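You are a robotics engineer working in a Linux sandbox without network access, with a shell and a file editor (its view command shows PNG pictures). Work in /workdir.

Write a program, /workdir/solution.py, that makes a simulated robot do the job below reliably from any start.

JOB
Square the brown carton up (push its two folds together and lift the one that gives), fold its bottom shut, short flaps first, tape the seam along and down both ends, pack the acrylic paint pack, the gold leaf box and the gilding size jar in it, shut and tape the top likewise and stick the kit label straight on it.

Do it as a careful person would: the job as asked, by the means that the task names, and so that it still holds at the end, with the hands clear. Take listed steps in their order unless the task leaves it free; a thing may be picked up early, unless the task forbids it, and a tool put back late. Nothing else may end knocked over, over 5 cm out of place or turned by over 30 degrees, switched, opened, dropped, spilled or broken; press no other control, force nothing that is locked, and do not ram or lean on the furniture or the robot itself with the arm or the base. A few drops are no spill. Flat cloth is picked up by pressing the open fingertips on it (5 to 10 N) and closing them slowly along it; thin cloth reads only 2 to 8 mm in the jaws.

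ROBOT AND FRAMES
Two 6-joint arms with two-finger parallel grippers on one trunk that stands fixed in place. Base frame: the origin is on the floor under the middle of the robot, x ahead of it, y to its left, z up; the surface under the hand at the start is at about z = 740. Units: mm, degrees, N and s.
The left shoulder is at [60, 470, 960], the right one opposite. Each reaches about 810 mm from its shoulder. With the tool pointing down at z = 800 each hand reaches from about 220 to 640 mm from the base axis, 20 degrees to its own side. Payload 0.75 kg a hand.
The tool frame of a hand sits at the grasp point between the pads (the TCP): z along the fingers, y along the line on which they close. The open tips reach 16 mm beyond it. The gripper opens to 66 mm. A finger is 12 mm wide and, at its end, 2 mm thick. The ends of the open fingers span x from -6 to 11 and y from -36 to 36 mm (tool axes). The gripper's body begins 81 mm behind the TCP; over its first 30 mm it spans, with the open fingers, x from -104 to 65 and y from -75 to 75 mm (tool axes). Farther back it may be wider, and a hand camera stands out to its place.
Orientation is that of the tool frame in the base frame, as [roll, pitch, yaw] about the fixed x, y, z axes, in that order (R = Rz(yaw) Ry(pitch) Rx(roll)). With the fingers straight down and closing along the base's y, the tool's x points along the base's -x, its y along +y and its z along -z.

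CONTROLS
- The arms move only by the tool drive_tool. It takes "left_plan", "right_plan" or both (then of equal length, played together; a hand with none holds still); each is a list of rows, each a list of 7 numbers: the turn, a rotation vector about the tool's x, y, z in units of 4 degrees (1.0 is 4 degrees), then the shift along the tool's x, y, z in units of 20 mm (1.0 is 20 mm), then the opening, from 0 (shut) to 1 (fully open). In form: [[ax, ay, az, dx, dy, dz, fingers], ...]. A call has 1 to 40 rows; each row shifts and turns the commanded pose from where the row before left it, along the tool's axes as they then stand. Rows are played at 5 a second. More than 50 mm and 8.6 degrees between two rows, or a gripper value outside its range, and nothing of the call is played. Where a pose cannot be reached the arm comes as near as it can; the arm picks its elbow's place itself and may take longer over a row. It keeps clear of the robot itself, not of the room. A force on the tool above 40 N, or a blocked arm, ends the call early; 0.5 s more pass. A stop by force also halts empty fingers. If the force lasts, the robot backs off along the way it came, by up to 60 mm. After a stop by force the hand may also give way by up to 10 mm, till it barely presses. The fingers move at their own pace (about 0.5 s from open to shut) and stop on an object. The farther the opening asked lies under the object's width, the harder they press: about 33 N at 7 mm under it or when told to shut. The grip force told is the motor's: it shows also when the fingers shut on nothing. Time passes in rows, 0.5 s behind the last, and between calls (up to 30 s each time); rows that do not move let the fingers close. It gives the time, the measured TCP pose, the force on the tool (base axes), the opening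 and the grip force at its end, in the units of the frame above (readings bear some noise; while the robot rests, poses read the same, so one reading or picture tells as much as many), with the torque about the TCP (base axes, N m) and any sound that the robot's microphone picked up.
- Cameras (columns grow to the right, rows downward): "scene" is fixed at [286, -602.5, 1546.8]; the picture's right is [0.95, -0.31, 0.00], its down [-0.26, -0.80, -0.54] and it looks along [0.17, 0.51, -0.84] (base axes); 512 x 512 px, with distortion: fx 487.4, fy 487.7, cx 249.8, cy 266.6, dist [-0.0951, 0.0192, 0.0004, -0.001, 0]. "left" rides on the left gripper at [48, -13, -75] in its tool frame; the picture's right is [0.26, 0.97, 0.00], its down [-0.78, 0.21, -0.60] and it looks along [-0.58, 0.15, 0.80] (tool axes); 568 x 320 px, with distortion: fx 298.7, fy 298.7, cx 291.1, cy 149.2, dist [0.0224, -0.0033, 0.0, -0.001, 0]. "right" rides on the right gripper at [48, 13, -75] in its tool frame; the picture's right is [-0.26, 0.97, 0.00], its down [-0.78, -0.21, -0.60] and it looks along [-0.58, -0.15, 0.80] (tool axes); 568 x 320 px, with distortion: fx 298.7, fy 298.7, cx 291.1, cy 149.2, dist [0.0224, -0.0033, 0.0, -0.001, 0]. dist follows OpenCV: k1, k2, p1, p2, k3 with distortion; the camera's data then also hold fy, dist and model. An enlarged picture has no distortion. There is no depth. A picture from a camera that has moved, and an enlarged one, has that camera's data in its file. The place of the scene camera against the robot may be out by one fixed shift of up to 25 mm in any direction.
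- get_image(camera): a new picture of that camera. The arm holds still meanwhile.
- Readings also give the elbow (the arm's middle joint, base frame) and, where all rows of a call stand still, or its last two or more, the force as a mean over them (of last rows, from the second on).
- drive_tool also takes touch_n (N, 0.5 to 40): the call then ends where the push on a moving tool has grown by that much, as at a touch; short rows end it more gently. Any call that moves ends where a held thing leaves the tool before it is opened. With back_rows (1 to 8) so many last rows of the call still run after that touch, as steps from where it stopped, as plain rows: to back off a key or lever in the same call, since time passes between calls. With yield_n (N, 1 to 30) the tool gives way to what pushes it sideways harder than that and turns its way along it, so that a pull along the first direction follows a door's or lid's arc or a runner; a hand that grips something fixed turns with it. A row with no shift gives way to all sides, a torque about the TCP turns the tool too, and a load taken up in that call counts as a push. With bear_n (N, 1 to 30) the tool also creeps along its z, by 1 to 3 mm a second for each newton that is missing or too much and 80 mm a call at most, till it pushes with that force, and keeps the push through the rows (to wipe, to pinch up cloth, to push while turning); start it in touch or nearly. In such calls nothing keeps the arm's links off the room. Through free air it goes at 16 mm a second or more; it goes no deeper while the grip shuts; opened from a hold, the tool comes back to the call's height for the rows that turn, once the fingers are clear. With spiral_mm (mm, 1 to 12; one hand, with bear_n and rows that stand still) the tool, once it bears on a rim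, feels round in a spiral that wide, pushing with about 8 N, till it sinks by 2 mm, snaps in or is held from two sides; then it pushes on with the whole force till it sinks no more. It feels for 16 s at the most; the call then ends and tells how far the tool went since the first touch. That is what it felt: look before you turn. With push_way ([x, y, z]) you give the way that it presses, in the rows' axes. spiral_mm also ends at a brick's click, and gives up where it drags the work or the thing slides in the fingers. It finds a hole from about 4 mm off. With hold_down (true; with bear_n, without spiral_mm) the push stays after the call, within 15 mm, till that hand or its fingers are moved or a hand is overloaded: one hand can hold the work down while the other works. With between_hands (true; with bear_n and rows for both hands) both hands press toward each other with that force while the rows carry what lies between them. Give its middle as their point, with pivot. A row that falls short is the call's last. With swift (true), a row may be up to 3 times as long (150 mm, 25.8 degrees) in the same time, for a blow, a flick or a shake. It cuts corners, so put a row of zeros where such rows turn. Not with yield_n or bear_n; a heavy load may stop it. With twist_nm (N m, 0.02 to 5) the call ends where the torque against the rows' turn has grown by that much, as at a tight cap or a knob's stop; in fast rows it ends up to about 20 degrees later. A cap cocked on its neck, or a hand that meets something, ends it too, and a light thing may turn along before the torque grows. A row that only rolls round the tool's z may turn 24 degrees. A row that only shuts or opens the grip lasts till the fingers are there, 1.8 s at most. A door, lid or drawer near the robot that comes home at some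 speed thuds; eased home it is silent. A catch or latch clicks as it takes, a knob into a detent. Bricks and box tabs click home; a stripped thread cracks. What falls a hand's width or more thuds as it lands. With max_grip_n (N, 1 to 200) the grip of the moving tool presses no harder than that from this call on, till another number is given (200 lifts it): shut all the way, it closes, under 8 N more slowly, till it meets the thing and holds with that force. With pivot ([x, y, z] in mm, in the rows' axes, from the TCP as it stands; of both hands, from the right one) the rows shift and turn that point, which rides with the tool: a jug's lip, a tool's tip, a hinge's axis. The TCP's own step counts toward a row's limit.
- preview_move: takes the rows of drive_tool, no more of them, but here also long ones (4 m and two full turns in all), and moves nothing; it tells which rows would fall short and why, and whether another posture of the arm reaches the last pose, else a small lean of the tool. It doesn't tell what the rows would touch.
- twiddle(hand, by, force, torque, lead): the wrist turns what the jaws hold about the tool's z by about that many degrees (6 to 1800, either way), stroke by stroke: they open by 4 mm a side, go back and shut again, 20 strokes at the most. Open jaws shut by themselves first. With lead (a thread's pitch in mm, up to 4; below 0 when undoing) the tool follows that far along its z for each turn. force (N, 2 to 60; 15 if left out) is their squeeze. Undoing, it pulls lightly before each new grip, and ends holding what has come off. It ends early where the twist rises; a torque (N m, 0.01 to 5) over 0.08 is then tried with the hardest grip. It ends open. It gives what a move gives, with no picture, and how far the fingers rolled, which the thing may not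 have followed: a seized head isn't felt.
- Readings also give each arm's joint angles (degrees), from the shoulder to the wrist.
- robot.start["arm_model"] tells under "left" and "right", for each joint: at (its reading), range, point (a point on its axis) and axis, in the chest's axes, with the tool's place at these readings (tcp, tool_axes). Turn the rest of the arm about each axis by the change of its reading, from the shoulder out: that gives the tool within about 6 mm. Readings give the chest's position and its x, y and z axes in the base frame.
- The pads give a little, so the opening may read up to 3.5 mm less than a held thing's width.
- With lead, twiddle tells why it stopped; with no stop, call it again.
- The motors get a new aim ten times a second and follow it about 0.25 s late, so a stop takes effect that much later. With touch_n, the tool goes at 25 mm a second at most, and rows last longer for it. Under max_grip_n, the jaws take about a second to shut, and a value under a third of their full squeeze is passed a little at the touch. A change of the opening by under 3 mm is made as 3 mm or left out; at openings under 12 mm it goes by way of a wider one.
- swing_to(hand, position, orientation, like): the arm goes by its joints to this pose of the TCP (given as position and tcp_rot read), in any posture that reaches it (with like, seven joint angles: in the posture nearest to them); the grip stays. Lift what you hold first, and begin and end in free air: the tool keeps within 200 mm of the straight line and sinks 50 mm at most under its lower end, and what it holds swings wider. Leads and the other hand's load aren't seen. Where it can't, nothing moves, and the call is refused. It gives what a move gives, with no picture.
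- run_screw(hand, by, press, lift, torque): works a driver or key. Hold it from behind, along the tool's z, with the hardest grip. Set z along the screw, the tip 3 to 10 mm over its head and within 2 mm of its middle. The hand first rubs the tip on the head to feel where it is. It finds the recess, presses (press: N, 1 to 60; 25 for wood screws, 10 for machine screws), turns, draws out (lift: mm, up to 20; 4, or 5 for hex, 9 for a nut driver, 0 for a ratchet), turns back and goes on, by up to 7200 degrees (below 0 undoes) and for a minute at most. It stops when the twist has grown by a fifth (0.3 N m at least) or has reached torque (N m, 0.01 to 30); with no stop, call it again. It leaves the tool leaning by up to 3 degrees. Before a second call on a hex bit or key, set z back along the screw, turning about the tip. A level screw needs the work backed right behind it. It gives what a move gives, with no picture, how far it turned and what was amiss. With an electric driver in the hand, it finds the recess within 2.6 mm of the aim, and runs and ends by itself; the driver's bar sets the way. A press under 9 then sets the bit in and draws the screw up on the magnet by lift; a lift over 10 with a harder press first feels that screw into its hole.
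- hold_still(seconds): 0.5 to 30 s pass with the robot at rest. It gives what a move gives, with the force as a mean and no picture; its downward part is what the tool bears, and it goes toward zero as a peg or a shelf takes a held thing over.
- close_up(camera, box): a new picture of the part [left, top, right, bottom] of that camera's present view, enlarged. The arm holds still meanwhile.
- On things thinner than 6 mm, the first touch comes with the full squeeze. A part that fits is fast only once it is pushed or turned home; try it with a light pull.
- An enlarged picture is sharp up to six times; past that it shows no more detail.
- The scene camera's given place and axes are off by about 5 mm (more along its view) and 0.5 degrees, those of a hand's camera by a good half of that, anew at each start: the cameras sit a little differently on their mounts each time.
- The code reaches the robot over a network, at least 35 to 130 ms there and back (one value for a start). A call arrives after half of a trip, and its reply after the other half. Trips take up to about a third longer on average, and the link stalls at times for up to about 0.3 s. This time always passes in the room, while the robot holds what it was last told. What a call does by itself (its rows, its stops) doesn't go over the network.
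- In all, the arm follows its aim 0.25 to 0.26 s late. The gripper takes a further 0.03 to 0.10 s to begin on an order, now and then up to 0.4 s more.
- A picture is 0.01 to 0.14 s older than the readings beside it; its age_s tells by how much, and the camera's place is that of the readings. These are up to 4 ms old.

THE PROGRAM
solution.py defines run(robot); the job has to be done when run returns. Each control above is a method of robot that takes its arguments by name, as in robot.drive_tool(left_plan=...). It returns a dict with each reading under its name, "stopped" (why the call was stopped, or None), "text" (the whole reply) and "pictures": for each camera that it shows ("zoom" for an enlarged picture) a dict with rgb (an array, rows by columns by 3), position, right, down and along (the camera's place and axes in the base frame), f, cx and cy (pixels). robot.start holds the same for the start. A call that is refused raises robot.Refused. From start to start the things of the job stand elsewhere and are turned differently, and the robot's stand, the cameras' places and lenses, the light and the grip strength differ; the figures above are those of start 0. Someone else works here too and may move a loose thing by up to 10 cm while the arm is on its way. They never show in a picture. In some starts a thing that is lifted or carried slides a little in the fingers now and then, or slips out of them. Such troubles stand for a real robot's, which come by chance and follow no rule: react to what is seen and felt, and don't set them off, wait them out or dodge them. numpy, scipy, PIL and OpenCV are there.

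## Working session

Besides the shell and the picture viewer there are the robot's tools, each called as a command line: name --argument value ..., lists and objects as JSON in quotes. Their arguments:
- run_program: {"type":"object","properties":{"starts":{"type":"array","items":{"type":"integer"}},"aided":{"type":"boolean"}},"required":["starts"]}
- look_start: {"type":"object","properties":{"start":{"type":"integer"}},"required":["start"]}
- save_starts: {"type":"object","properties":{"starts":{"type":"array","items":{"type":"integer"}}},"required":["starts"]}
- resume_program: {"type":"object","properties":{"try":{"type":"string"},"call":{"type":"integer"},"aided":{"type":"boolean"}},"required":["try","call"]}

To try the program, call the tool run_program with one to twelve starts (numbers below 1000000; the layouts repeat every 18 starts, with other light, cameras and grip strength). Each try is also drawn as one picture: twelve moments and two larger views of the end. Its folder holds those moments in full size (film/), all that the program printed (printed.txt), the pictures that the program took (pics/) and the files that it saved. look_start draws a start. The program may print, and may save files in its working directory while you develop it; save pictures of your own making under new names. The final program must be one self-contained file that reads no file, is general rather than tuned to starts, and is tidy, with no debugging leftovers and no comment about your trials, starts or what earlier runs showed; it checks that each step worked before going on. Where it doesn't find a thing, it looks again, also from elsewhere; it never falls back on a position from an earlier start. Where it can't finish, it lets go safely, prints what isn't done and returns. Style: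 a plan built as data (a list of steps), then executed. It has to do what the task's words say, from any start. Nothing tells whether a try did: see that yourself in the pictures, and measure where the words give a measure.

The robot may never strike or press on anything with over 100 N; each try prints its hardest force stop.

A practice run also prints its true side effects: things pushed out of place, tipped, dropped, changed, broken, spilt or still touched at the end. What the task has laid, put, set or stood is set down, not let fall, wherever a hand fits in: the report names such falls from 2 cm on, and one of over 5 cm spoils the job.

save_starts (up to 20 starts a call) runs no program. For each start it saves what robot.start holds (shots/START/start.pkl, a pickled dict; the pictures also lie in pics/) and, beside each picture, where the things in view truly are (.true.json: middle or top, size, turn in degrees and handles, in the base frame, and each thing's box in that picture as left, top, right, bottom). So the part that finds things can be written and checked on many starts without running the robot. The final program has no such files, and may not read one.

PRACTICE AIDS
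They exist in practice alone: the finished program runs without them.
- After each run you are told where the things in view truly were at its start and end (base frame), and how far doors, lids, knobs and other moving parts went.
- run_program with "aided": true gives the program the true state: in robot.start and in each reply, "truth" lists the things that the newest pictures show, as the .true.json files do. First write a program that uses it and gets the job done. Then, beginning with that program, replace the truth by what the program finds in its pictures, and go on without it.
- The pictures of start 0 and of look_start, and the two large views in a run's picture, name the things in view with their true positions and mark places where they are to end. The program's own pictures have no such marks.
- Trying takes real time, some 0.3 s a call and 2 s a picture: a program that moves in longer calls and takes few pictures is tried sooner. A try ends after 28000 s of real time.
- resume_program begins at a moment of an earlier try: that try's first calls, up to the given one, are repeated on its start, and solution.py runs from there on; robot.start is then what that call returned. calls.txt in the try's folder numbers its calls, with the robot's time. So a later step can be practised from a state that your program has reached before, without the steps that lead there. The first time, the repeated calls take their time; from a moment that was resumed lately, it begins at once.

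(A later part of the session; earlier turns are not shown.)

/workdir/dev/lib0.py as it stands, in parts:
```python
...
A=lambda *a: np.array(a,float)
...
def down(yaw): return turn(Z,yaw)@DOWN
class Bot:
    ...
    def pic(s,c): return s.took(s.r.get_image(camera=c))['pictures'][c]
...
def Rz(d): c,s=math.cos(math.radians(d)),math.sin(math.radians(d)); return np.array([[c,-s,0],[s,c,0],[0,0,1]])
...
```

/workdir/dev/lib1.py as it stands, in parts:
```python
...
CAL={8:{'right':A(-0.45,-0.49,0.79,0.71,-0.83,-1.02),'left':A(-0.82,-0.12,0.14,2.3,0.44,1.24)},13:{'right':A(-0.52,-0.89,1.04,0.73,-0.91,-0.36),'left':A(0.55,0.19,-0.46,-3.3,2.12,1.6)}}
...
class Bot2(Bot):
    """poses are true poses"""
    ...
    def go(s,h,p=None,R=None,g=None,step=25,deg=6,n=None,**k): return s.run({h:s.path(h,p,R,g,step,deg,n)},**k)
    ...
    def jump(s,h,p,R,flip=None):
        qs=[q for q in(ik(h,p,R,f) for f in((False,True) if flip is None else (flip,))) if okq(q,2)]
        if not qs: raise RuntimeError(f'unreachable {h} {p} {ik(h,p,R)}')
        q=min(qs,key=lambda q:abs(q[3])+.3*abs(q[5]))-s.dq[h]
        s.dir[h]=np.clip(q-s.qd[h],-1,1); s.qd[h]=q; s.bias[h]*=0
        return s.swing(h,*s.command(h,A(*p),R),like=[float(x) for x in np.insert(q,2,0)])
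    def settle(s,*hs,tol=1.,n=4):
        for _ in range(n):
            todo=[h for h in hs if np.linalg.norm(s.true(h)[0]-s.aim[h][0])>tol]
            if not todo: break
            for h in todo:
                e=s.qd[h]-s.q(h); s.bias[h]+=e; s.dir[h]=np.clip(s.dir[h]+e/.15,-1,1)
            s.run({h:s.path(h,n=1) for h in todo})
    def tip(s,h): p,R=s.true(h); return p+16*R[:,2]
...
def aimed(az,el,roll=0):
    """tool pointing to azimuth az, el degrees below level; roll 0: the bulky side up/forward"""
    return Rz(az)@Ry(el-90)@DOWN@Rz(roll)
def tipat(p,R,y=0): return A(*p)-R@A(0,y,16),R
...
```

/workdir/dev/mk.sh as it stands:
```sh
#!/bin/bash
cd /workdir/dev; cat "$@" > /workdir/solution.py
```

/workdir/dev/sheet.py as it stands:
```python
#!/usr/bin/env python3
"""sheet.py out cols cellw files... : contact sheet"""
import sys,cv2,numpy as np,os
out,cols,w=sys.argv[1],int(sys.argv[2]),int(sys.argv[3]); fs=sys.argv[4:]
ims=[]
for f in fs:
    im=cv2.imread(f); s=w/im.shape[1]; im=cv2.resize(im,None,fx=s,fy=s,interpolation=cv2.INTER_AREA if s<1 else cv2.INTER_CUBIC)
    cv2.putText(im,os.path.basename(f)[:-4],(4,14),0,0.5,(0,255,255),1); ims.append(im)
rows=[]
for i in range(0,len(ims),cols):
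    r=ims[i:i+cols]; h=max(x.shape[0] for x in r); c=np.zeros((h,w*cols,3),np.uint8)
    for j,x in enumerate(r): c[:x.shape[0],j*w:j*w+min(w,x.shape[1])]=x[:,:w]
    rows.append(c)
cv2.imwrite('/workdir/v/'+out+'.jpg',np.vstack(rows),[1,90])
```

resume_program --try "runs/043_start13" --call 219 --aided true

```text
start 13: the program ran to its end; ended at 469 s after 25 calls; force stops 0; side effects: kit carton back bottom is still touched; kit gun is still touched; picture: runs/044_start13/film.png
truly, at the start (base frame, mm): brown carton middle [410.0, -125.0, 742.0], turned -90.0 degrees; acrylic paint pack middle [320.0, 199.0, 754.0], turned 149.0 degrees; brown carton inside top [365.0, -125.0, 818.0], turned -90.0 degrees; gold leaf box middle [301.0, 39.0, 756.0], turned 50.0 degrees; gilding size jar middle [423.0, 211.0, 760.0], turned 166.0 degrees; kit label middle [505.0, 90.0, 815.0], turned -90.0 degrees; brown carton left bottom flap middle [325.0, -95.0, 748.0], turned to 0.0 degrees (shut 90.0, open 0.0); brown carton front bottom flap middle [321.0, -125.0, 742.0], turned to 0.0 degrees (shut 90.0, open 0.0); brown carton left wall middle [410.0, -95.0, 748.0], turned to 2.0 degrees (shut 90.0, open 0.0); brown carton back bottom flap middle [321.0, -275.0, 751.0], turned to 0.0 degrees (shut 90.0, open 0.0); brown carton back wall middle [410.0, -275.0, 751.0], turned to 178.0 degrees (shut 90.0, open 0.0); brown carton right bottom flap middle [325.0, -305.0, 744.0], turned to -0.0 degrees (shut 90.0, open 0.0); brown carton left top flap middle [495.0, -95.0, 748.0], turned to 0.0 degrees (shut 90.0, open 0.0); label feeder middle [531.0, 90.0, 777.0], turned -90.0 degrees; brown carton front top flap middle [499.0, -125.0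, 742.0], turned to 0.0 degrees (shut 90.0, open 0.0); brown carton right wall middle [410.0, -305.0, 744.0], turned to 2.0 degrees (shut 90.0, open 0.0)
truly, at the end (base frame, mm): brown carton middle [328.0, -175.0, 867.0], turned -42.0 degrees; acrylic paint pack middle [320.0, 199.0, 754.0], turned 149.0 degrees; brown carton inside top [379.0, -117.0, 911.0], turned -42.0 degrees; gold leaf box middle [333.0, 363.0, 756.0], turned 89.0 degrees; gilding size jar middle [423.0, 211.0, 760.0], turned 166.0 degrees; kit label middle [505.0, 90.0, 815.0], turned -90.0 degrees; brown carton back bottom flap middle [409.0, -92.0, 917.0], turned to 90.3 degrees (shut 90.0, open 0.0); red tape gun middle [239.0, 9.0, 986.0], turned -50.0 degrees; brown carton back wall middle [434.0, -64.0, 866.0], turned to 92.4 degrees (shut 90.0, open 0.0); brown carton left bottom flap middle [329.0, -75.0, 913.0], turned to 90.0 degrees (shut 90.0, open 0.0); brown carton right bottom flap middle [433.0, -164.0, 913.0], turned to 90.0 degrees (shut 90.0, open 0.0); brown carton front bottom flap middle [353.0, -146.0, 917.0], turned to 90.2 degrees (shut 90.0, open 0.0); brown carton left wall middle [301.0, -48.0, 866.0], turned to 87.6 degrees (shut 90.0, open 0.0); brown carton right wall middle [461.0, -190.0, 866.0], turned to 87.6 degrees (shut 90.0, open 0.0); brown carton right top flap middle [461.0, -190.0, 782.0], turned to 0.0 degrees (shut 90.0, open 0.0); brown carton front top flap middle [328.0, -174.0, 778.0], turned to 0.6 degrees (shut 90.0, open 0.0)
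truly, parts that move: brown carton left bottom flap turns from 90 (shut) to 0 (open) degrees: 0 at the start, 0 to 90 on the way, 90 at the end; brown carton front bottom flap turns from 90 (shut) to 0 (open) degrees: 0 at the start, 0 to 90.3 on the way, 90.2 at the end; brown carton left wall turns from 90 (shut) to 0 (open) degrees: 2 at the start, 2 to 87.6 on the way, 87.6 at the end; brown carton back bottom flap turns from 90 (shut) to 0 (open) degrees: 0 at the start, 0 to 90.3 on the way, 90.3 at the end; brown carton back wall turns from 90 (shut) to 0 (open) degrees: 178 at the start, 92.4 to 178 on the way, 92.4 at the end; brown carton right bottom flap turns from 90 (shut) to 0 (open) degrees: -0 at the start, -0 to 90 on the way, 90 at the end; brown carton left top flap turns from 90 (shut) to 0 (open) degrees: 0 at the start, 0 to 0 on the way, 0 at the end; brown carton front top flap turns from 90 (shut) to 0 (open) degrees: 0 at the start, -2.8 to 0.6 on the way, 0.6 at the end
g 87.6 bot [90.3 90.  90.3 90. ] top [0.6 0.  nan nan] res 1.4
 l t=448 tip [415.8 -66.3 926.2] err [ 0.8 -0.5  0.9] F [ 7.7 -7.2 11.1] w 0.0
12 want [  62.    12.5 -111.4    0.     8. ] roller [57.8  1.3 14.1] F [-4.6  5.4  1.7] ['heard: rip, rip'] carton [0.1 4.8 0.1] 0.0 [90.3 90.3]
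NEW {'name': 'acrylic paint pack', 'centre': [320.0, 199.0, 754.0], 'size': [110.0, 52.0, 28.0], 'yaw': 149.0, 'tilt': 0, 'foot_top_z': [740.0, 768.0]}
NEW {'name': 'gilding size jar', 'centre': [423.0, 211.0, 760.0], 'size': [48.0, 48.0, 41.0], 'yaw': 166.0, 'tilt': 0, 'foot_top_z': [740.0, 781.0]}
NEW {'name': 'kit label', 'centre': [505.0, 90.0, 815.0], 'size': [76.0, 114.0, 0.0], 'yaw': -90.0, 'tilt': 0, 'foot_top_z': [814.0, 816.0]}
NEW {'name': 'label feeder', 'centre': [531.0, 90.0, 777.0], 'size': [120.0, 118.0, 75.0], 'yaw': -90.0, 'tilt': 0, 'foot_top_z': [740.0, 815.0]}
23 want [ 106.    12.5 -134.     0.     8. ] roller [111.5   4.    8.5] F [-2.9  4.9 -3.7] ['heard: rip'] carton [0.1 4.8 0.1] 0.0 [90.3 90.3]
30 want [ 121.    0. -145.   -4.    0.] roller [115.1   7.4  -3.4] F [-4.4  6.4 -3.4] [] carton [0.  4.7 0.1] 0.0 [90.3 90.3]
34 want [ 121.  -20. -145.   -4.    0.] roller [115.2   7.8 -21.4] F [ 4.2 -1.4  0.7] ['heard: rip'] carton [0.1 4.7 0.1] 0.1 [90.3 90.3]
39 want [ 121.  -45. -145.   -4.    0.] roller [115.3   7.7 -45.5] F [4.8 0.4 0. ] ['heard: rip'] carton [-0.2  4.5  0.2] 0.2 [90.3 90.3]
43 want [ 121.  -45. -133.   -4.    0.] roller [114.4   7.7 -48.2] F [11.3 -8.4 -5.6] [] carton [-0.3  4.4  0.2] 0.3 [90.3 90.3]
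45 want [ 122.7  -45.  -127.    -4.     0. ] roller [116.1   7.8 -48.9] F [ 9.8 -6.5 -5.3] ['heard: snap'] carton [-0.3  4.4  0.3] 0.3 [90.3 90.3]
47 want [ 125.3  -45.  -121.    -4.     0. ] roller [117.9   6.7 -48.2] F [10.1 -7.8 -5.4] [] carton [-0.4  4.5  0.2] 0.3 [90.3 90.3]
49 want [ 127.7  -45.  -115.    -4.     0. ] roller [120.6   5.3 -45.9] F [10.  -7.7 -3.6] [] carton [-0.4  4.5  0.2] 0.3 [90.3 90.3]
51 want [ 129.8  -45.  -109.    -4.     0. ] roller [124.7   4.  -43.3] F [ 9.6 -7.9 -1.2] [] carton [-0.4  4.5  0.2] 0.3 [90.3 90.3]
54 want [ 141.8  -51.  -109.     0.     0. ] roller [139.7   5.5 -54.3] F [-5.8  7.7 -3.8] [] carton [-0.4  4.5  0.2] 0.3 [90.3 90.3]
58 want [ 165.8  -63.  -109.     0.     0. ] roller [162.9   6.8 -66.5] F [-6.3  7.  -3.2] [] carton [-0.4  4.5  0.2] 0.3 [90.2 90.3]
62 want [ 189.8  -75.  -109.     0.     0. ] roller [186.9   6.6 -78.8] F [-7.   6.6 -3.5] [] carton [-0.4  4.5  0.3] 0.3 [90.2 90.3]
```

```bash
cd /workdir; head -4 runs/044_start13/printed.txt | cut -c1-700; python dev/sheet.py a 2 560 $(ls runs/044_start13/pics/*zoom.png | tail -2)
```

```text
stood t=437 mid [ 383.7 -115.6  865.2] x [ 74.5 -66.7  -0. ] z [  0.3   0.3 100. ] ang 87.6 bot [90.3 90.  90.3 90. ] top [-2.8  0.   nan  nan] res 1.0
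['stopped', 'text', 'time', 'left_position', 'left_tcp_rot', 'left_force', 'left_wrist_torque', 'left_gripper_width', 'left_grip_force', 'left_joint angles', 'left_elbow', 'right_position', 'right_tcp_rot', 'right_force', 'right_wrist_torque', 'right_gripper_width', 'right_grip_force', 'right_joint angles', 'right_elbow', 'chest position', 'chest axes', 'taken', 'truth', 'pictures', 'arm_model']
costs [18, 18]
left off t=439 mid [ 380.8 -118.6  865.2] x [ 74.6 -66.6  -0. ] z [  0.4   0.5 100. ] ang 87.6 bot [90.3 90.  90.3 90. ] top [0.1 0.  nan nan] res 1.0
```

View /workdir/v/a.jpg

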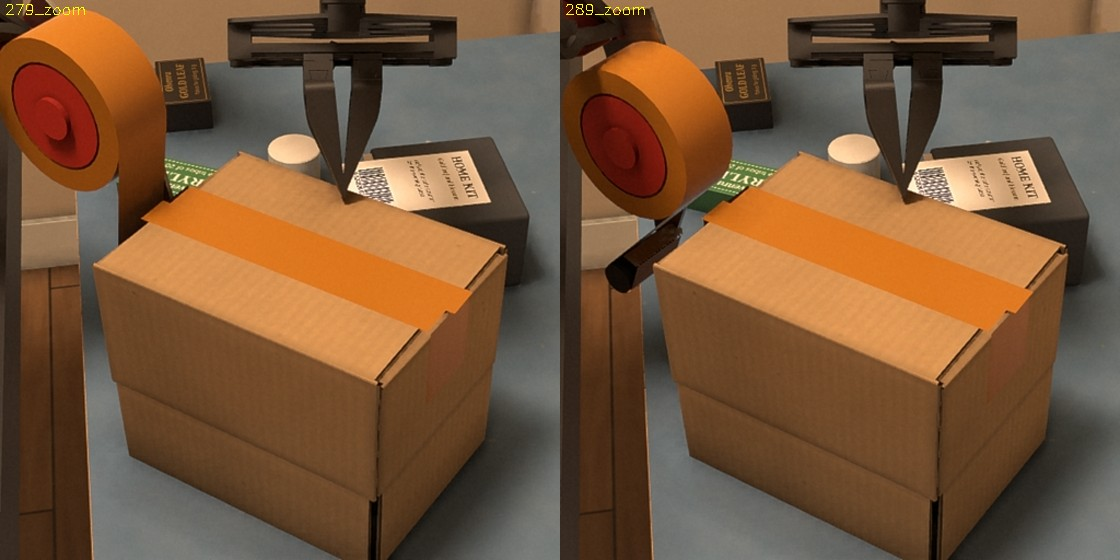

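```bash
cd /workdir; cat dev/lay.py; python dev/lay.py >/dev/null
```

```text
import json,glob,numpy as np,cv2,math
def layout(n):
    T={}
    for f in glob.glob(f'/workdir/shots/{n}/pics/*.true.json'):
        for t in json.load(open(f))['things']: T[t['name']]=t
    return T
def rect(c,sx,sy,yaw,off=(0,0)):
    a=math.radians(yaw); R=np.array([[math.cos(a),-math.sin(a)],[math.sin(a),math.cos(a)]])
    return (np.array([[-1,-1],[1,-1],[1,1],[-1,1]])*[sx/2,sy/2]+off)@R.T+c[:2]
if __name__=='__main__':
    S=.26; tiles=[]
    px=lambda P:np.round(np.stack([(450-P[:,1])*S,(850-P[:,0])*S],1)).astype(np.int32)
    for n in range(18):
        im=np.full((int(700*S),int(1200*S),3),255,np.uint8); T=layout(n)
        for x in range(200,850,100): cv2.polylines(im,[px(np.array([[x,450],[x,-750]]))],False,(225,225,225))
        for y in range(-700,450,100): cv2.polylines(im,[px(np.array([[150,y],[850,y]]))],False,(225,225,225) if y else (150,150,150))
        for k,col in(('acrylic paint pack',(0,160,0)),('gold leaf box',(0,0,0)),('gilding size jar',(200,0,200)),('label feeder',(90,90,90)),('kit label',(200,120,0)),('red tape gun',(0,0,255)),('leaflet',(0,200,200))):
            if k in T: t=T[k]; cv2.polylines(im,[px(rect(np.array(t['centre']),*t['size'][:2],t['yaw']))],True,col)
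        t=T.get('brown carton')
        if t: cv2.polylines(im,[px(rect(np.array(t['centre']),360,251,t['yaw'],(75,0)))],True,(0,100,180))
        cv2.putText(im,str(n),(3,14),0,.5,(0,0,0)); cv2.rectangle(im,(0,0),im.shape[1::-1],(0,0,0)); tiles.append(im)
    cv2.imwrite('/workdir/v/a.png',np.vstack([np.hstack(tiles[i:i+3]) for i in range(0,18,3)]))
```

View /workdir/v/a.png

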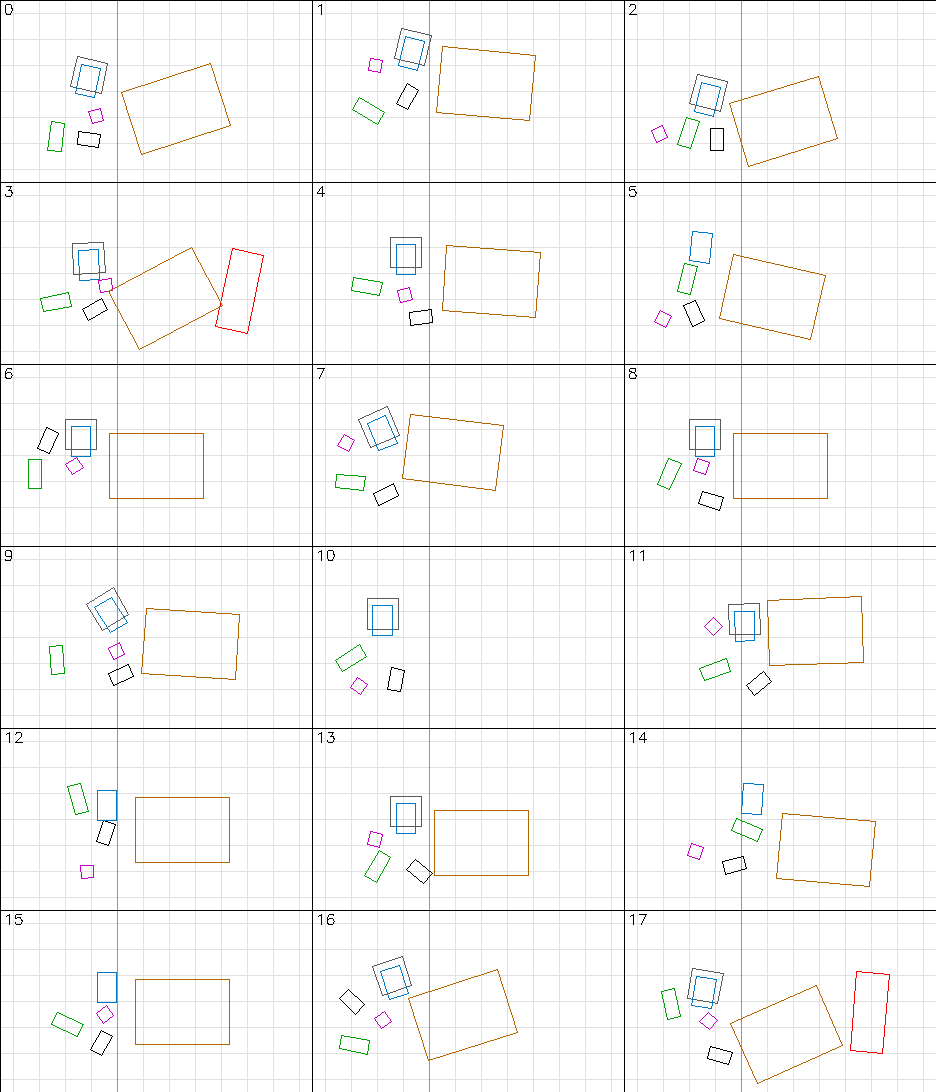

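```bash
cd /workdir; cp runs/044_start13/state.pkl dev/s044.pkl; cat > dev/e16.py <<'E'
def run(robot):
    b=Bot2(robot,CAL[13]); h='right'; b.jump('left',A(150,850,1020),down(70))
    def cen(): t=b.truth['brown carton']; return A(*t['centre'][:2],t['yaw'])
    for el,roll,g,F in((90,0,1,8),(90,0,0,8),(70,0,1,8),(50,0,1,8),(50,180,1,8),(50,90,0,8),(90,0,1,3)):
        c=cen(); P=A(c[0],c[1]-75,747+4); R=aimed(30,el,roll)
        b.jump(h,*tipat(P+60*Z,R)); b.pic('scene'); b.go(h,*tipat(P+12*Z,R),g); b.settle(h); b.force[h]=-F*Z; b.go(h,*tipat(P+2*Z,R),n=5); out=[]
        for d in(A(-30,0,0),A(0,-30,0),A(30,30,0)):
            t0,c0=b.tip(h),cen(); b.go(h,b.aim[h][0]+d,n=6); out+=['hand',(b.tip(h)-t0)[:2],'box',cen()-c0]
        print(el,roll,g,F,'z %.1f'%b.tip(h)[2],*out)
        if el==90 and g==1:
            c0=cen(); b.go(h,R=Rz(20)@R,n=6); print('twist',cen()-c0)
        b.force[h]*=0; b.go(h,b.aim[h][0]+60*Z)
E
dev/mk.sh lib0.py vis0.py lib1.py e16.py
```

```text
(no output)
```

run_program --starts '[13]' --aided true

```text
start 13: the program ran to its end; ended at 107 s after 81 calls; force stops 0; side effects: none; picture: runs/045_start13/film.png
truly, at the start (base frame, mm): brown carton middle [410.0, -125.0, 742.0], turned -90.0 degrees; acrylic paint pack middle [320.0, 199.0, 754.0], turned 149.0 degrees; brown carton inside top [365.0, -125.0, 818.0], turned -90.0 degrees; gold leaf box middle [301.0, 39.0, 756.0], turned 50.0 degrees; gilding size jar middle [423.0, 211.0, 760.0], turned 166.0 degrees; kit label middle [505.0, 90.0, 815.0], turned -90.0 degrees; brown carton left bottom flap middle [325.0, -95.0, 748.0], turned to 0.0 degrees (shut 90.0, open 0.0); brown carton front bottom flap middle [321.0, -125.0, 742.0], turned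 to 0.0 degrees (shut 90.0, open 0.0); brown carton left wall middle [410.0, -95.0, 748.0], turned to 2.0 degrees (shut 90.0, open 0.0); brown carton back bottom flap middle [321.0, -275.0, 751.0], turned to 0.0 degrees (shut 90.0, open 0.0); brown carton back wall middle [410.0, -275.0, 751.0], turned to 178.0 degrees (shut 90.0, open 0.0); brown carton right bottom flap middle [325.0, -305.0, 744.0], turned to -0.0 degrees (shut 90.0, open 0.0); brown carton left top flap middle [495.0, -95.0, 748.0], turned to 0.0 degrees (shut 90.0, open 0.0); label feeder middle [531.0, 90.0, 777.0], turned -90.0 degrees; brown carton front top flap middle [499.0, -125.0, 742.0], turned to 0.0 degrees (shut 90.0, open 0.0); brown carton right wall middle [410.0, -305.0, 744.0], turned to 2.0 degrees (shut 90.0, open 0.0)
truly, at the end (base frame, mm): brown carton middle [450.0, -99.0, 742.0], turned -86.0 degrees; acrylic paint pack middle [320.0, 199.0, 754.0], turned 149.0 degrees; gold leaf box middle [300.0, 41.0, 756.0], turned 47.0 degrees; gilding size jar middle [423.0, 211.0, 760.0], turned 166.0 degrees; kit label middle [505.0, 90.0, 815.0], turned -90.0 degrees; brown carton back wall middle [461.0, -248.0, 751.0], turned to 178.0 degrees (shut 90.0, open 0.0); brown carton right wall middle [464.0, -278.0, 744.0], turned to 2.0 degrees (shut 90.0, open 0.0); brown carton back bottom flap middle [373.0, -255.0, 751.0], turned to 0.0 degrees (shut 90.0, open 0.0); brown carton left wall middle [448.0, -69.0, 748.0], turned to 2.0 degrees (shut 90.0, open 0.0); brown carton back top flap middle [550.0, -242.0, 751.0], turned to 0.0 degrees (shut 90.0, open 0.0); brown carton front bottom flap middle [362.0, -105.0, 742.0], turned to 0.1 degrees (shut 90.0, open 0.0);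 brown carton front top flap middle [539.0, -92.0, 742.0], turned to 0.0 degrees (shut 90.0, open 0.0); brown carton right bottom flap middle [379.0, -284.0, 744.0], turned to -0.0 degrees (shut 90.0, open 0.0); brown carton left bottom flap middle [363.0, -75.0, 748.0], turned to 0.0 degrees (shut 90.0, open 0.0); brown carton right top flap middle [548.0, -272.0, 744.0], turned to -0.0 degrees (shut 90.0, open 0.0); brown carton left top flap middle [533.0, -62.0, 748.0], turned to 0.0 degrees (shut 90.0, open 0.0)
truly, parts that move: brown carton left bottom flap turns from 90 (shut) to 0 (open) degrees: 0 at the start, 0 to 0 on the way, 0 at the end; brown carton front bottom flap turns from 90 (shut) to 0 (open) degrees: 0 at the start, 0 to 0.1 on the way, 0.1 at the end; brown carton left wall turns from 90 (shut) to 0 (open) degrees: 2 at the start, 2 to 2 on the way, 2 at the end; brown carton back bottom flap turns from 90 (shut) to 0 (open) degrees: 0 at the start, 0 to 0 on the way, 0 at the end; brown carton back wall turns from 90 (shut) to 0 (open) degrees: 178 at the start, 178 to 178 on the way, 178 at the end; brown carton right bottom flap turns from 90 (shut) to 0 (open) degrees: -0 at the start, -0 to -0 on the way, -0 at the end; brown carton left top flap turns from 90 (shut) to 0 (open) degrees: 0 at the start, 0 to 0 on the way, 0 at the end; brown carton front top flap turns from 90 (shut) to 0 (open) degrees: 0 at the start, 0 to 0 on the way, 0 at the end
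90 0 1 8 z 755.2 hand [-23.8  -0.3] box [-14.   0.  -2.] hand [ -5.5 -23.1] box [ -3. -21.   0.] hand [30.4 22.5] box [30. 22. -1.]
twist [-2.  4.  4.]
90 0 0 8 z 755.4 hand [-20.1  -2.1] box [-17.  -1.   0.] hand [ -8.2 -21.1] box [ -8. -19.   0.] hand [31.  21.3] box [29. 22.  1.]
70 0 1 8 z 758.4 hand [-21.8   0.1] box [-20.   0.   0.] hand [ -8.8 -18.4] box [ -9. -17.   1.] hand [31.7 21.8] box [32. 22. -1.]
50 0 1 8 z 761.2 hand [-25.3  -2.7] box [-23.  -3.   0.] hand [ -7.6 -20.7] box [ -8. -19.   1.] hand [31.6 23.5] box [32. 23. -1.]
50 180 1 8 z 757.0 hand [-26.5  -1.5] box [-22.  -1.  -2.] hand [ -6.  -22.6] box [ -6. -20.   1.] hand [32.7 24.6] box [34. 24.  0.]
50 90 0 8 z 756.0 hand [-26.8  -3. ] box [-22.  -3.  -2.] hand [ -5.9 -22.9] box [ -8. -22.   1.] hand [33.9 24.5] box [34. 25.  0.]
90 0 1 3 z 755.9 hand [-25.4  -0.9] box [-17.   1.   2.] hand [ -4.9 -24.3] box [ -5. -15.   2.] hand [31.4 23.1] box [27. 20. -1.]
twist [-3. -2.  1.]
```

```bash
cd /workdir; ls; ls dev; wc -l dev/*.py; cat dev/mk.sh; cat dev/lib0.py
```

```text
dev
pics
runs
shots
solution.py
start0
v
007_start13.pkl
007_start8.pkl
col0.py
dry.py
e1.py
e10.py
e11.py
e12.py
e13.py
e14.py
e15.py
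e16.py
e2.py
e3.py
e4.py
e5.py
e6.py
e7.py
e8.py
e9.py
grid.py
gun0.py
gun1.py
kin.py
lay.py
lib0.py
lib1.py
mk.sh
p.sh
s040.pkl
s042.pkl
s043.pkl
s044.pkl
sheet.py
steps0.py
steps1.py
steps2.py
t.py
t2.py
t3.py
t4.py
t5.py
tape0.py
vis0.py
   23 dev/col0.py
   36 dev/dry.py
   18 dev/e1.py
   12 dev/e10.py
    8 dev/e11.py
    6 dev/e12.py
   13 dev/e13.py
   25 dev/e14.py
   16 dev/e15.py
   12 dev/e16.py
   36 dev/e2.py
   24 dev/e3.py
   34 dev/e4.py
   16 dev/e5.py
   29 dev/e6.py
   23 dev/e7.py
    7 dev/e8.py
   54 dev/e9.py
   12 dev/grid.py
    9 dev/gun0.py
   43 dev/gun1.py
   13 dev/kin.py
   22 dev/lay.py
  119 dev/lib0.py
  120 dev/lib1.py
   14 dev/sheet.py
   62 dev/steps0.py
  115 dev/steps1.py
   28 dev/steps2.py
   28 dev/t.py
   15 dev/t2.py
   17 dev/t3.py
   26 dev/t4.py
   25 dev/t5.py
   21 dev/tape0.py
   80 dev/vis0.py
 1161 total
#!/bin/bash
cd /workdir/dev; cat "$@" > /workdir/solution.py
import numpy as np, json, pickle, math
import cv2
from scipy.spatial.transform import Rotation as Rot
np.set_printoptions(precision=1,suppress=True,linewidth=200)
A=lambda *a: np.array(a,float)
def unit(v): v=np.asarray(v,float); return v/np.linalg.norm(v)
def rpy(r): return Rot.from_euler('xyz',r,degrees=True).as_matrix()
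def to_rpy(R): return Rot.from_matrix(R).as_euler('xyz',degrees=True)
def turn(axis,deg): return Rot.from_rotvec(unit(axis)*np.radians(deg)).as_matrix()
def rv(R): return np.degrees(Rot.from_matrix(R).as_rotvec())
X,Y,Z=np.eye(3)
DOWN=np.diag([-1.,1,-1])
def frame(z,y):
    z=unit(z); y=unit(np.asarray(y,float)-z*np.dot(y,z)); return np.column_stack([np.cross(y,z),y,z])
def down(yaw): return turn(Z,yaw)@DOWN
class Bot:
    def __init__(s,robot):
        s.r=robot; s.last=robot.start; s.log=[]
        s.cmd={h:s.pose(h) for h in('left','right')}
        s.g={h:min(1,s.last[h+'_gripper_width']/66) for h in('left','right')}
        s.truth={}
    def pose(s,h): return A(*s.last[h+'_position']),rpy(s.last[h+'_tcp_rot'])
    def took(s,r):
        if 'left_position' in r: s.last=r
        for t in r.get('truth') or []: s.truth[t['name']]=t
        return r
    def swing(s,h,p,R,**k):
        r=s.took(s.r.swing_to(hand=h,position=[float(x) for x in p],orientation=[float(x) for x in to_rpy(R)],**k))
        s.cmd[h]=(A(*p),R); return r
    def rows(s,h,poses):
        p,R=s.cmd[h]; out=[]
        for q,Q,g in poses:
            out.append([float(x) for x in [*(rv(R.T@Q)/4),*(R.T@(q-p)/20),g]]); p,R=q,Q
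        return out
    def line(s,h,p=None,R=None,g=None,step=30,deg=7,n=None,start=None):
        p0,R0=start or s.cmd[h]; p=p0 if p is None else A(*p); R=R0 if R is None else R; g=s.g[h] if g is None else g
        w=rv(R0.T@R)
        n=n or max(1,math.ceil(np.linalg.norm(p-p0)/step),math.ceil(np.linalg.norm(w)/deg))
        return [(p0+(p-p0)*i/n,R0@Rot.from_rotvec(np.radians(w)*i/n).as_matrix(),g) for i in range(1,n+1)]
    def play(s,paths,**k):
        n=max(len(v) for v in paths.values())
        paths={h:v+[v[-1]]*(n-len(v)) for h,v in paths.items()}
        for i in range(0,n,40):
            r=s.took(s.r.drive_tool(**{h+'_plan':s.rows(h,v[i:i+40]) for h,v in paths.items()},**k))
            for h,v in paths.items():
                e=v[i:i+40][-1]; s.cmd[h]=e[:2]; s.g[h]=e[2]
            if r['stopped']:
                print('STOP',r['stopped'])
                for h in paths: s.cmd[h]=s.pose(h)
                break
        return r
    def move(s,h,p=None,R=None,g=None,step=30,deg=7,n=None,**k):
        return s.play({h:s.line(h,p,R,g,step,deg,n)},**k)
    def show(s,h,tag=''):
        p,R=s.pose(h); q,Q=s.cmd[h]
        print(tag,h,'t',s.last['time'],'p',p,'err',p-q,'rerr',rv(R@Q.T),'F',s.last[h+'_force'],'T',s.last[h+'_wrist_torque'],'w',s.last[h+'_gripper_width'],'q',s.last[h+'_joint angles'])
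    def pic(s,c): return s.took(s.r.get_image(camera=c))['pictures'][c]
    def zoom(s,c,box): return s.took(s.r.close_up(camera=c,box=[float(x) for x in box]))['pictures']['zoom']
CAM_P={'left':A(48,-13,-75),'right':A(48,13,-75)}
CAM_R={'left':np.column_stack([unit([.26,.97,0]),unit([-.78,.21,-.6]),unit([-.58,.15,.8])]),'right':np.column_stack([unit([-.26,.97,0]),unit([-.78,-.21,-.6]),unit([-.58,-.15,.8])])}
def project(pic,P):
    P=np.asarray(P,float); d=(P-pic['position'])@np.column_stack([pic['right'],pic['down'],pic['along']])
    x,y=d[...,0]/d[...,2],d[...,1]/d[...,2]
    k=pic.get('dist')
    if k is not None:
        r2=x*x+y*y; s=1+k[0]*r2+k[1]*r2*r2+k[4]*r2**3
        x,y=x*s+2*k[2]*x*y+k[3]*(r2+2*x*x),y*s+k[2]*(r2+2*y*y)+2*k[3]*x*y
    return np.stack([pic['f']*x+pic['cx'],pic.get('fy',pic['f'])*y+pic['cy']],-1)
SH={'left':A(60,470,960),'right':A(60,-470,960)}
SG={'left':-1,'right':1}
def Ry(d): c,s=math.cos(math.radians(d)),math.sin(math.radians(d)); return np.array([[c,0,s],[0,1,0],[-s,0,c]])
def Rz(d): c,s=math.cos(math.radians(d)),math.sin(math.radians(d)); return np.array([[c,-s,0],[s,c,0],[0,0,1]])
def Rx(d): c,s=math.cos(math.radians(d)),math.sin(math.radians(d)); return np.array([[1,0,0],[0,c,-s],[0,s,c]])
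LO=A(-175,-104,2,-175,-105,-175); HI=A(175,70,178,175,126,175)
def fk(h,q,full=False):
    if len(q)==7: q=np.delete(q,2)
    s=SG[h]; R=Rz(s*q[0])@Ry(q[1]); e=SH[h]+R@A(59.55,0,300); R=R@Ry(q[2]); w=e+R@A(0,0,300)
    R=R@Rz(s*q[3])@Ry(q[4])@Rz(s*q[5]); p=w+R@A(0,0,199.8)
    return (p,R,e,w) if full else (p,R)
def ik(h,p,R,flip=False):
    s=SG[h]; d=A(*p)-R[:,2]*199.8-SH[h]; az=math.degrees(math.atan2(d[1],d[0])); r=math.hypot(d[0],d[1]); D=np.linalg.norm(d)
    a=math.hypot(59.55,300); off=math.degrees(math.atan2(59.55,300))
    c=(D*D-a*a-9e4)/(600*a)
    if abs(c)>1: return None
    el=math.degrees(math.acos(c)); b=math.degrees(math.acos((a*a+D*D-9e4)/(2*a*D)))
    q2=math.degrees(math.atan2(r,d[2]))-b-off; q3=el+off
    M=(Rz(az)@Ry(q2+q3)).T@R
    q5=math.degrees(math.acos(np.clip(M[2,2],-1,1))); q4=math.degrees(math.atan2(M[1,2],M[0,2])); q6=math.degrees(math.atan2(M[2,1],-M[2,0]))
    if flip: q5=-q5; q4=(q4+360)%360-180; q6=(q6+360)%360-180
    return A(s*az,q2,q3,s*q4,q5,s*q6)
def okq(q,m=0): return q is not None and np.all(q>LO+m) and np.all(q<HI-m)
def cam_pose(h,C,T,up,lift=0):
    """tool pose with the camera at C, T seen `lift` degrees above the picture's middle"""
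    a=unit(A(*T)-A(*C)); r=unit(np.cross(a,up)); d=np.cross(a,r)
    Rc=np.column_stack([r,d,a])@Rx(-lift)
    U,_,Vt=np.linalg.svd(CAM_R[h]); R=Rc@(U@Vt).T
    return A(*C)-R@CAM_P[h],R
def ray(pic,uv):
    uv=np.asarray(uv,float); x=(uv[...,0]-pic['cx'])/pic['f']; y=(uv[...,1]-pic['cy'])/pic.get('fy',pic['f'])
    k=pic.get('dist')
    if k is not None:
        x0,y0=x,y
        for _ in range(8):
            r2=x*x+y*y; s=1+k[0]*r2+k[1]*r2*r2+k[4]*r2**3
            x,y=(x0-2*k[2]*x*y-k[3]*(r2+2*x*x))/s,(y0-k[2]*(r2+2*y*y)-2*k[3]*x*y)/s
    return np.multiply.outer(x,pic['right'])+np.multiply.outer(y,pic['down'])+pic['along']
def onz(pic,uv,z):
    d=ray(pic,uv); return pic['position']+d*((z-pic['position'][2])/d[...,2])[...,None]
def load(f):
    f=f[:-4] if f.endswith('.png') else f
    p={k:(np.array(v,float) if isinstance(v,list) else v) for k,v in json.load(open(f+'.json')).items()}
    p['rgb']=cv2.imread(f+'.png')[...,::-1].copy(); return p
def hand_points(g=1):
    o=33*g; P=[]
    for s in(-1,1):
        P+=[(x,s*(o+1),16) for x in(-6,6)]+[(x,s*(o+26),z) for x in(-26,26) for z in(-50,-68)]+[(x,s*75,z) for x in(-30,30) for z in(-70,-97)]
        P+=[(-104,s*21,-105),(-92,s*21,-86),(-60,s*21,-125),(30,s*25,-130),(-30,s*25,-130),(30,s*30,-200),(-30,s*30,-200)]
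    P+=[(62,y,z) for y in(-26,26) for z in(-64,-88)]
    return np.array(P,float)
```

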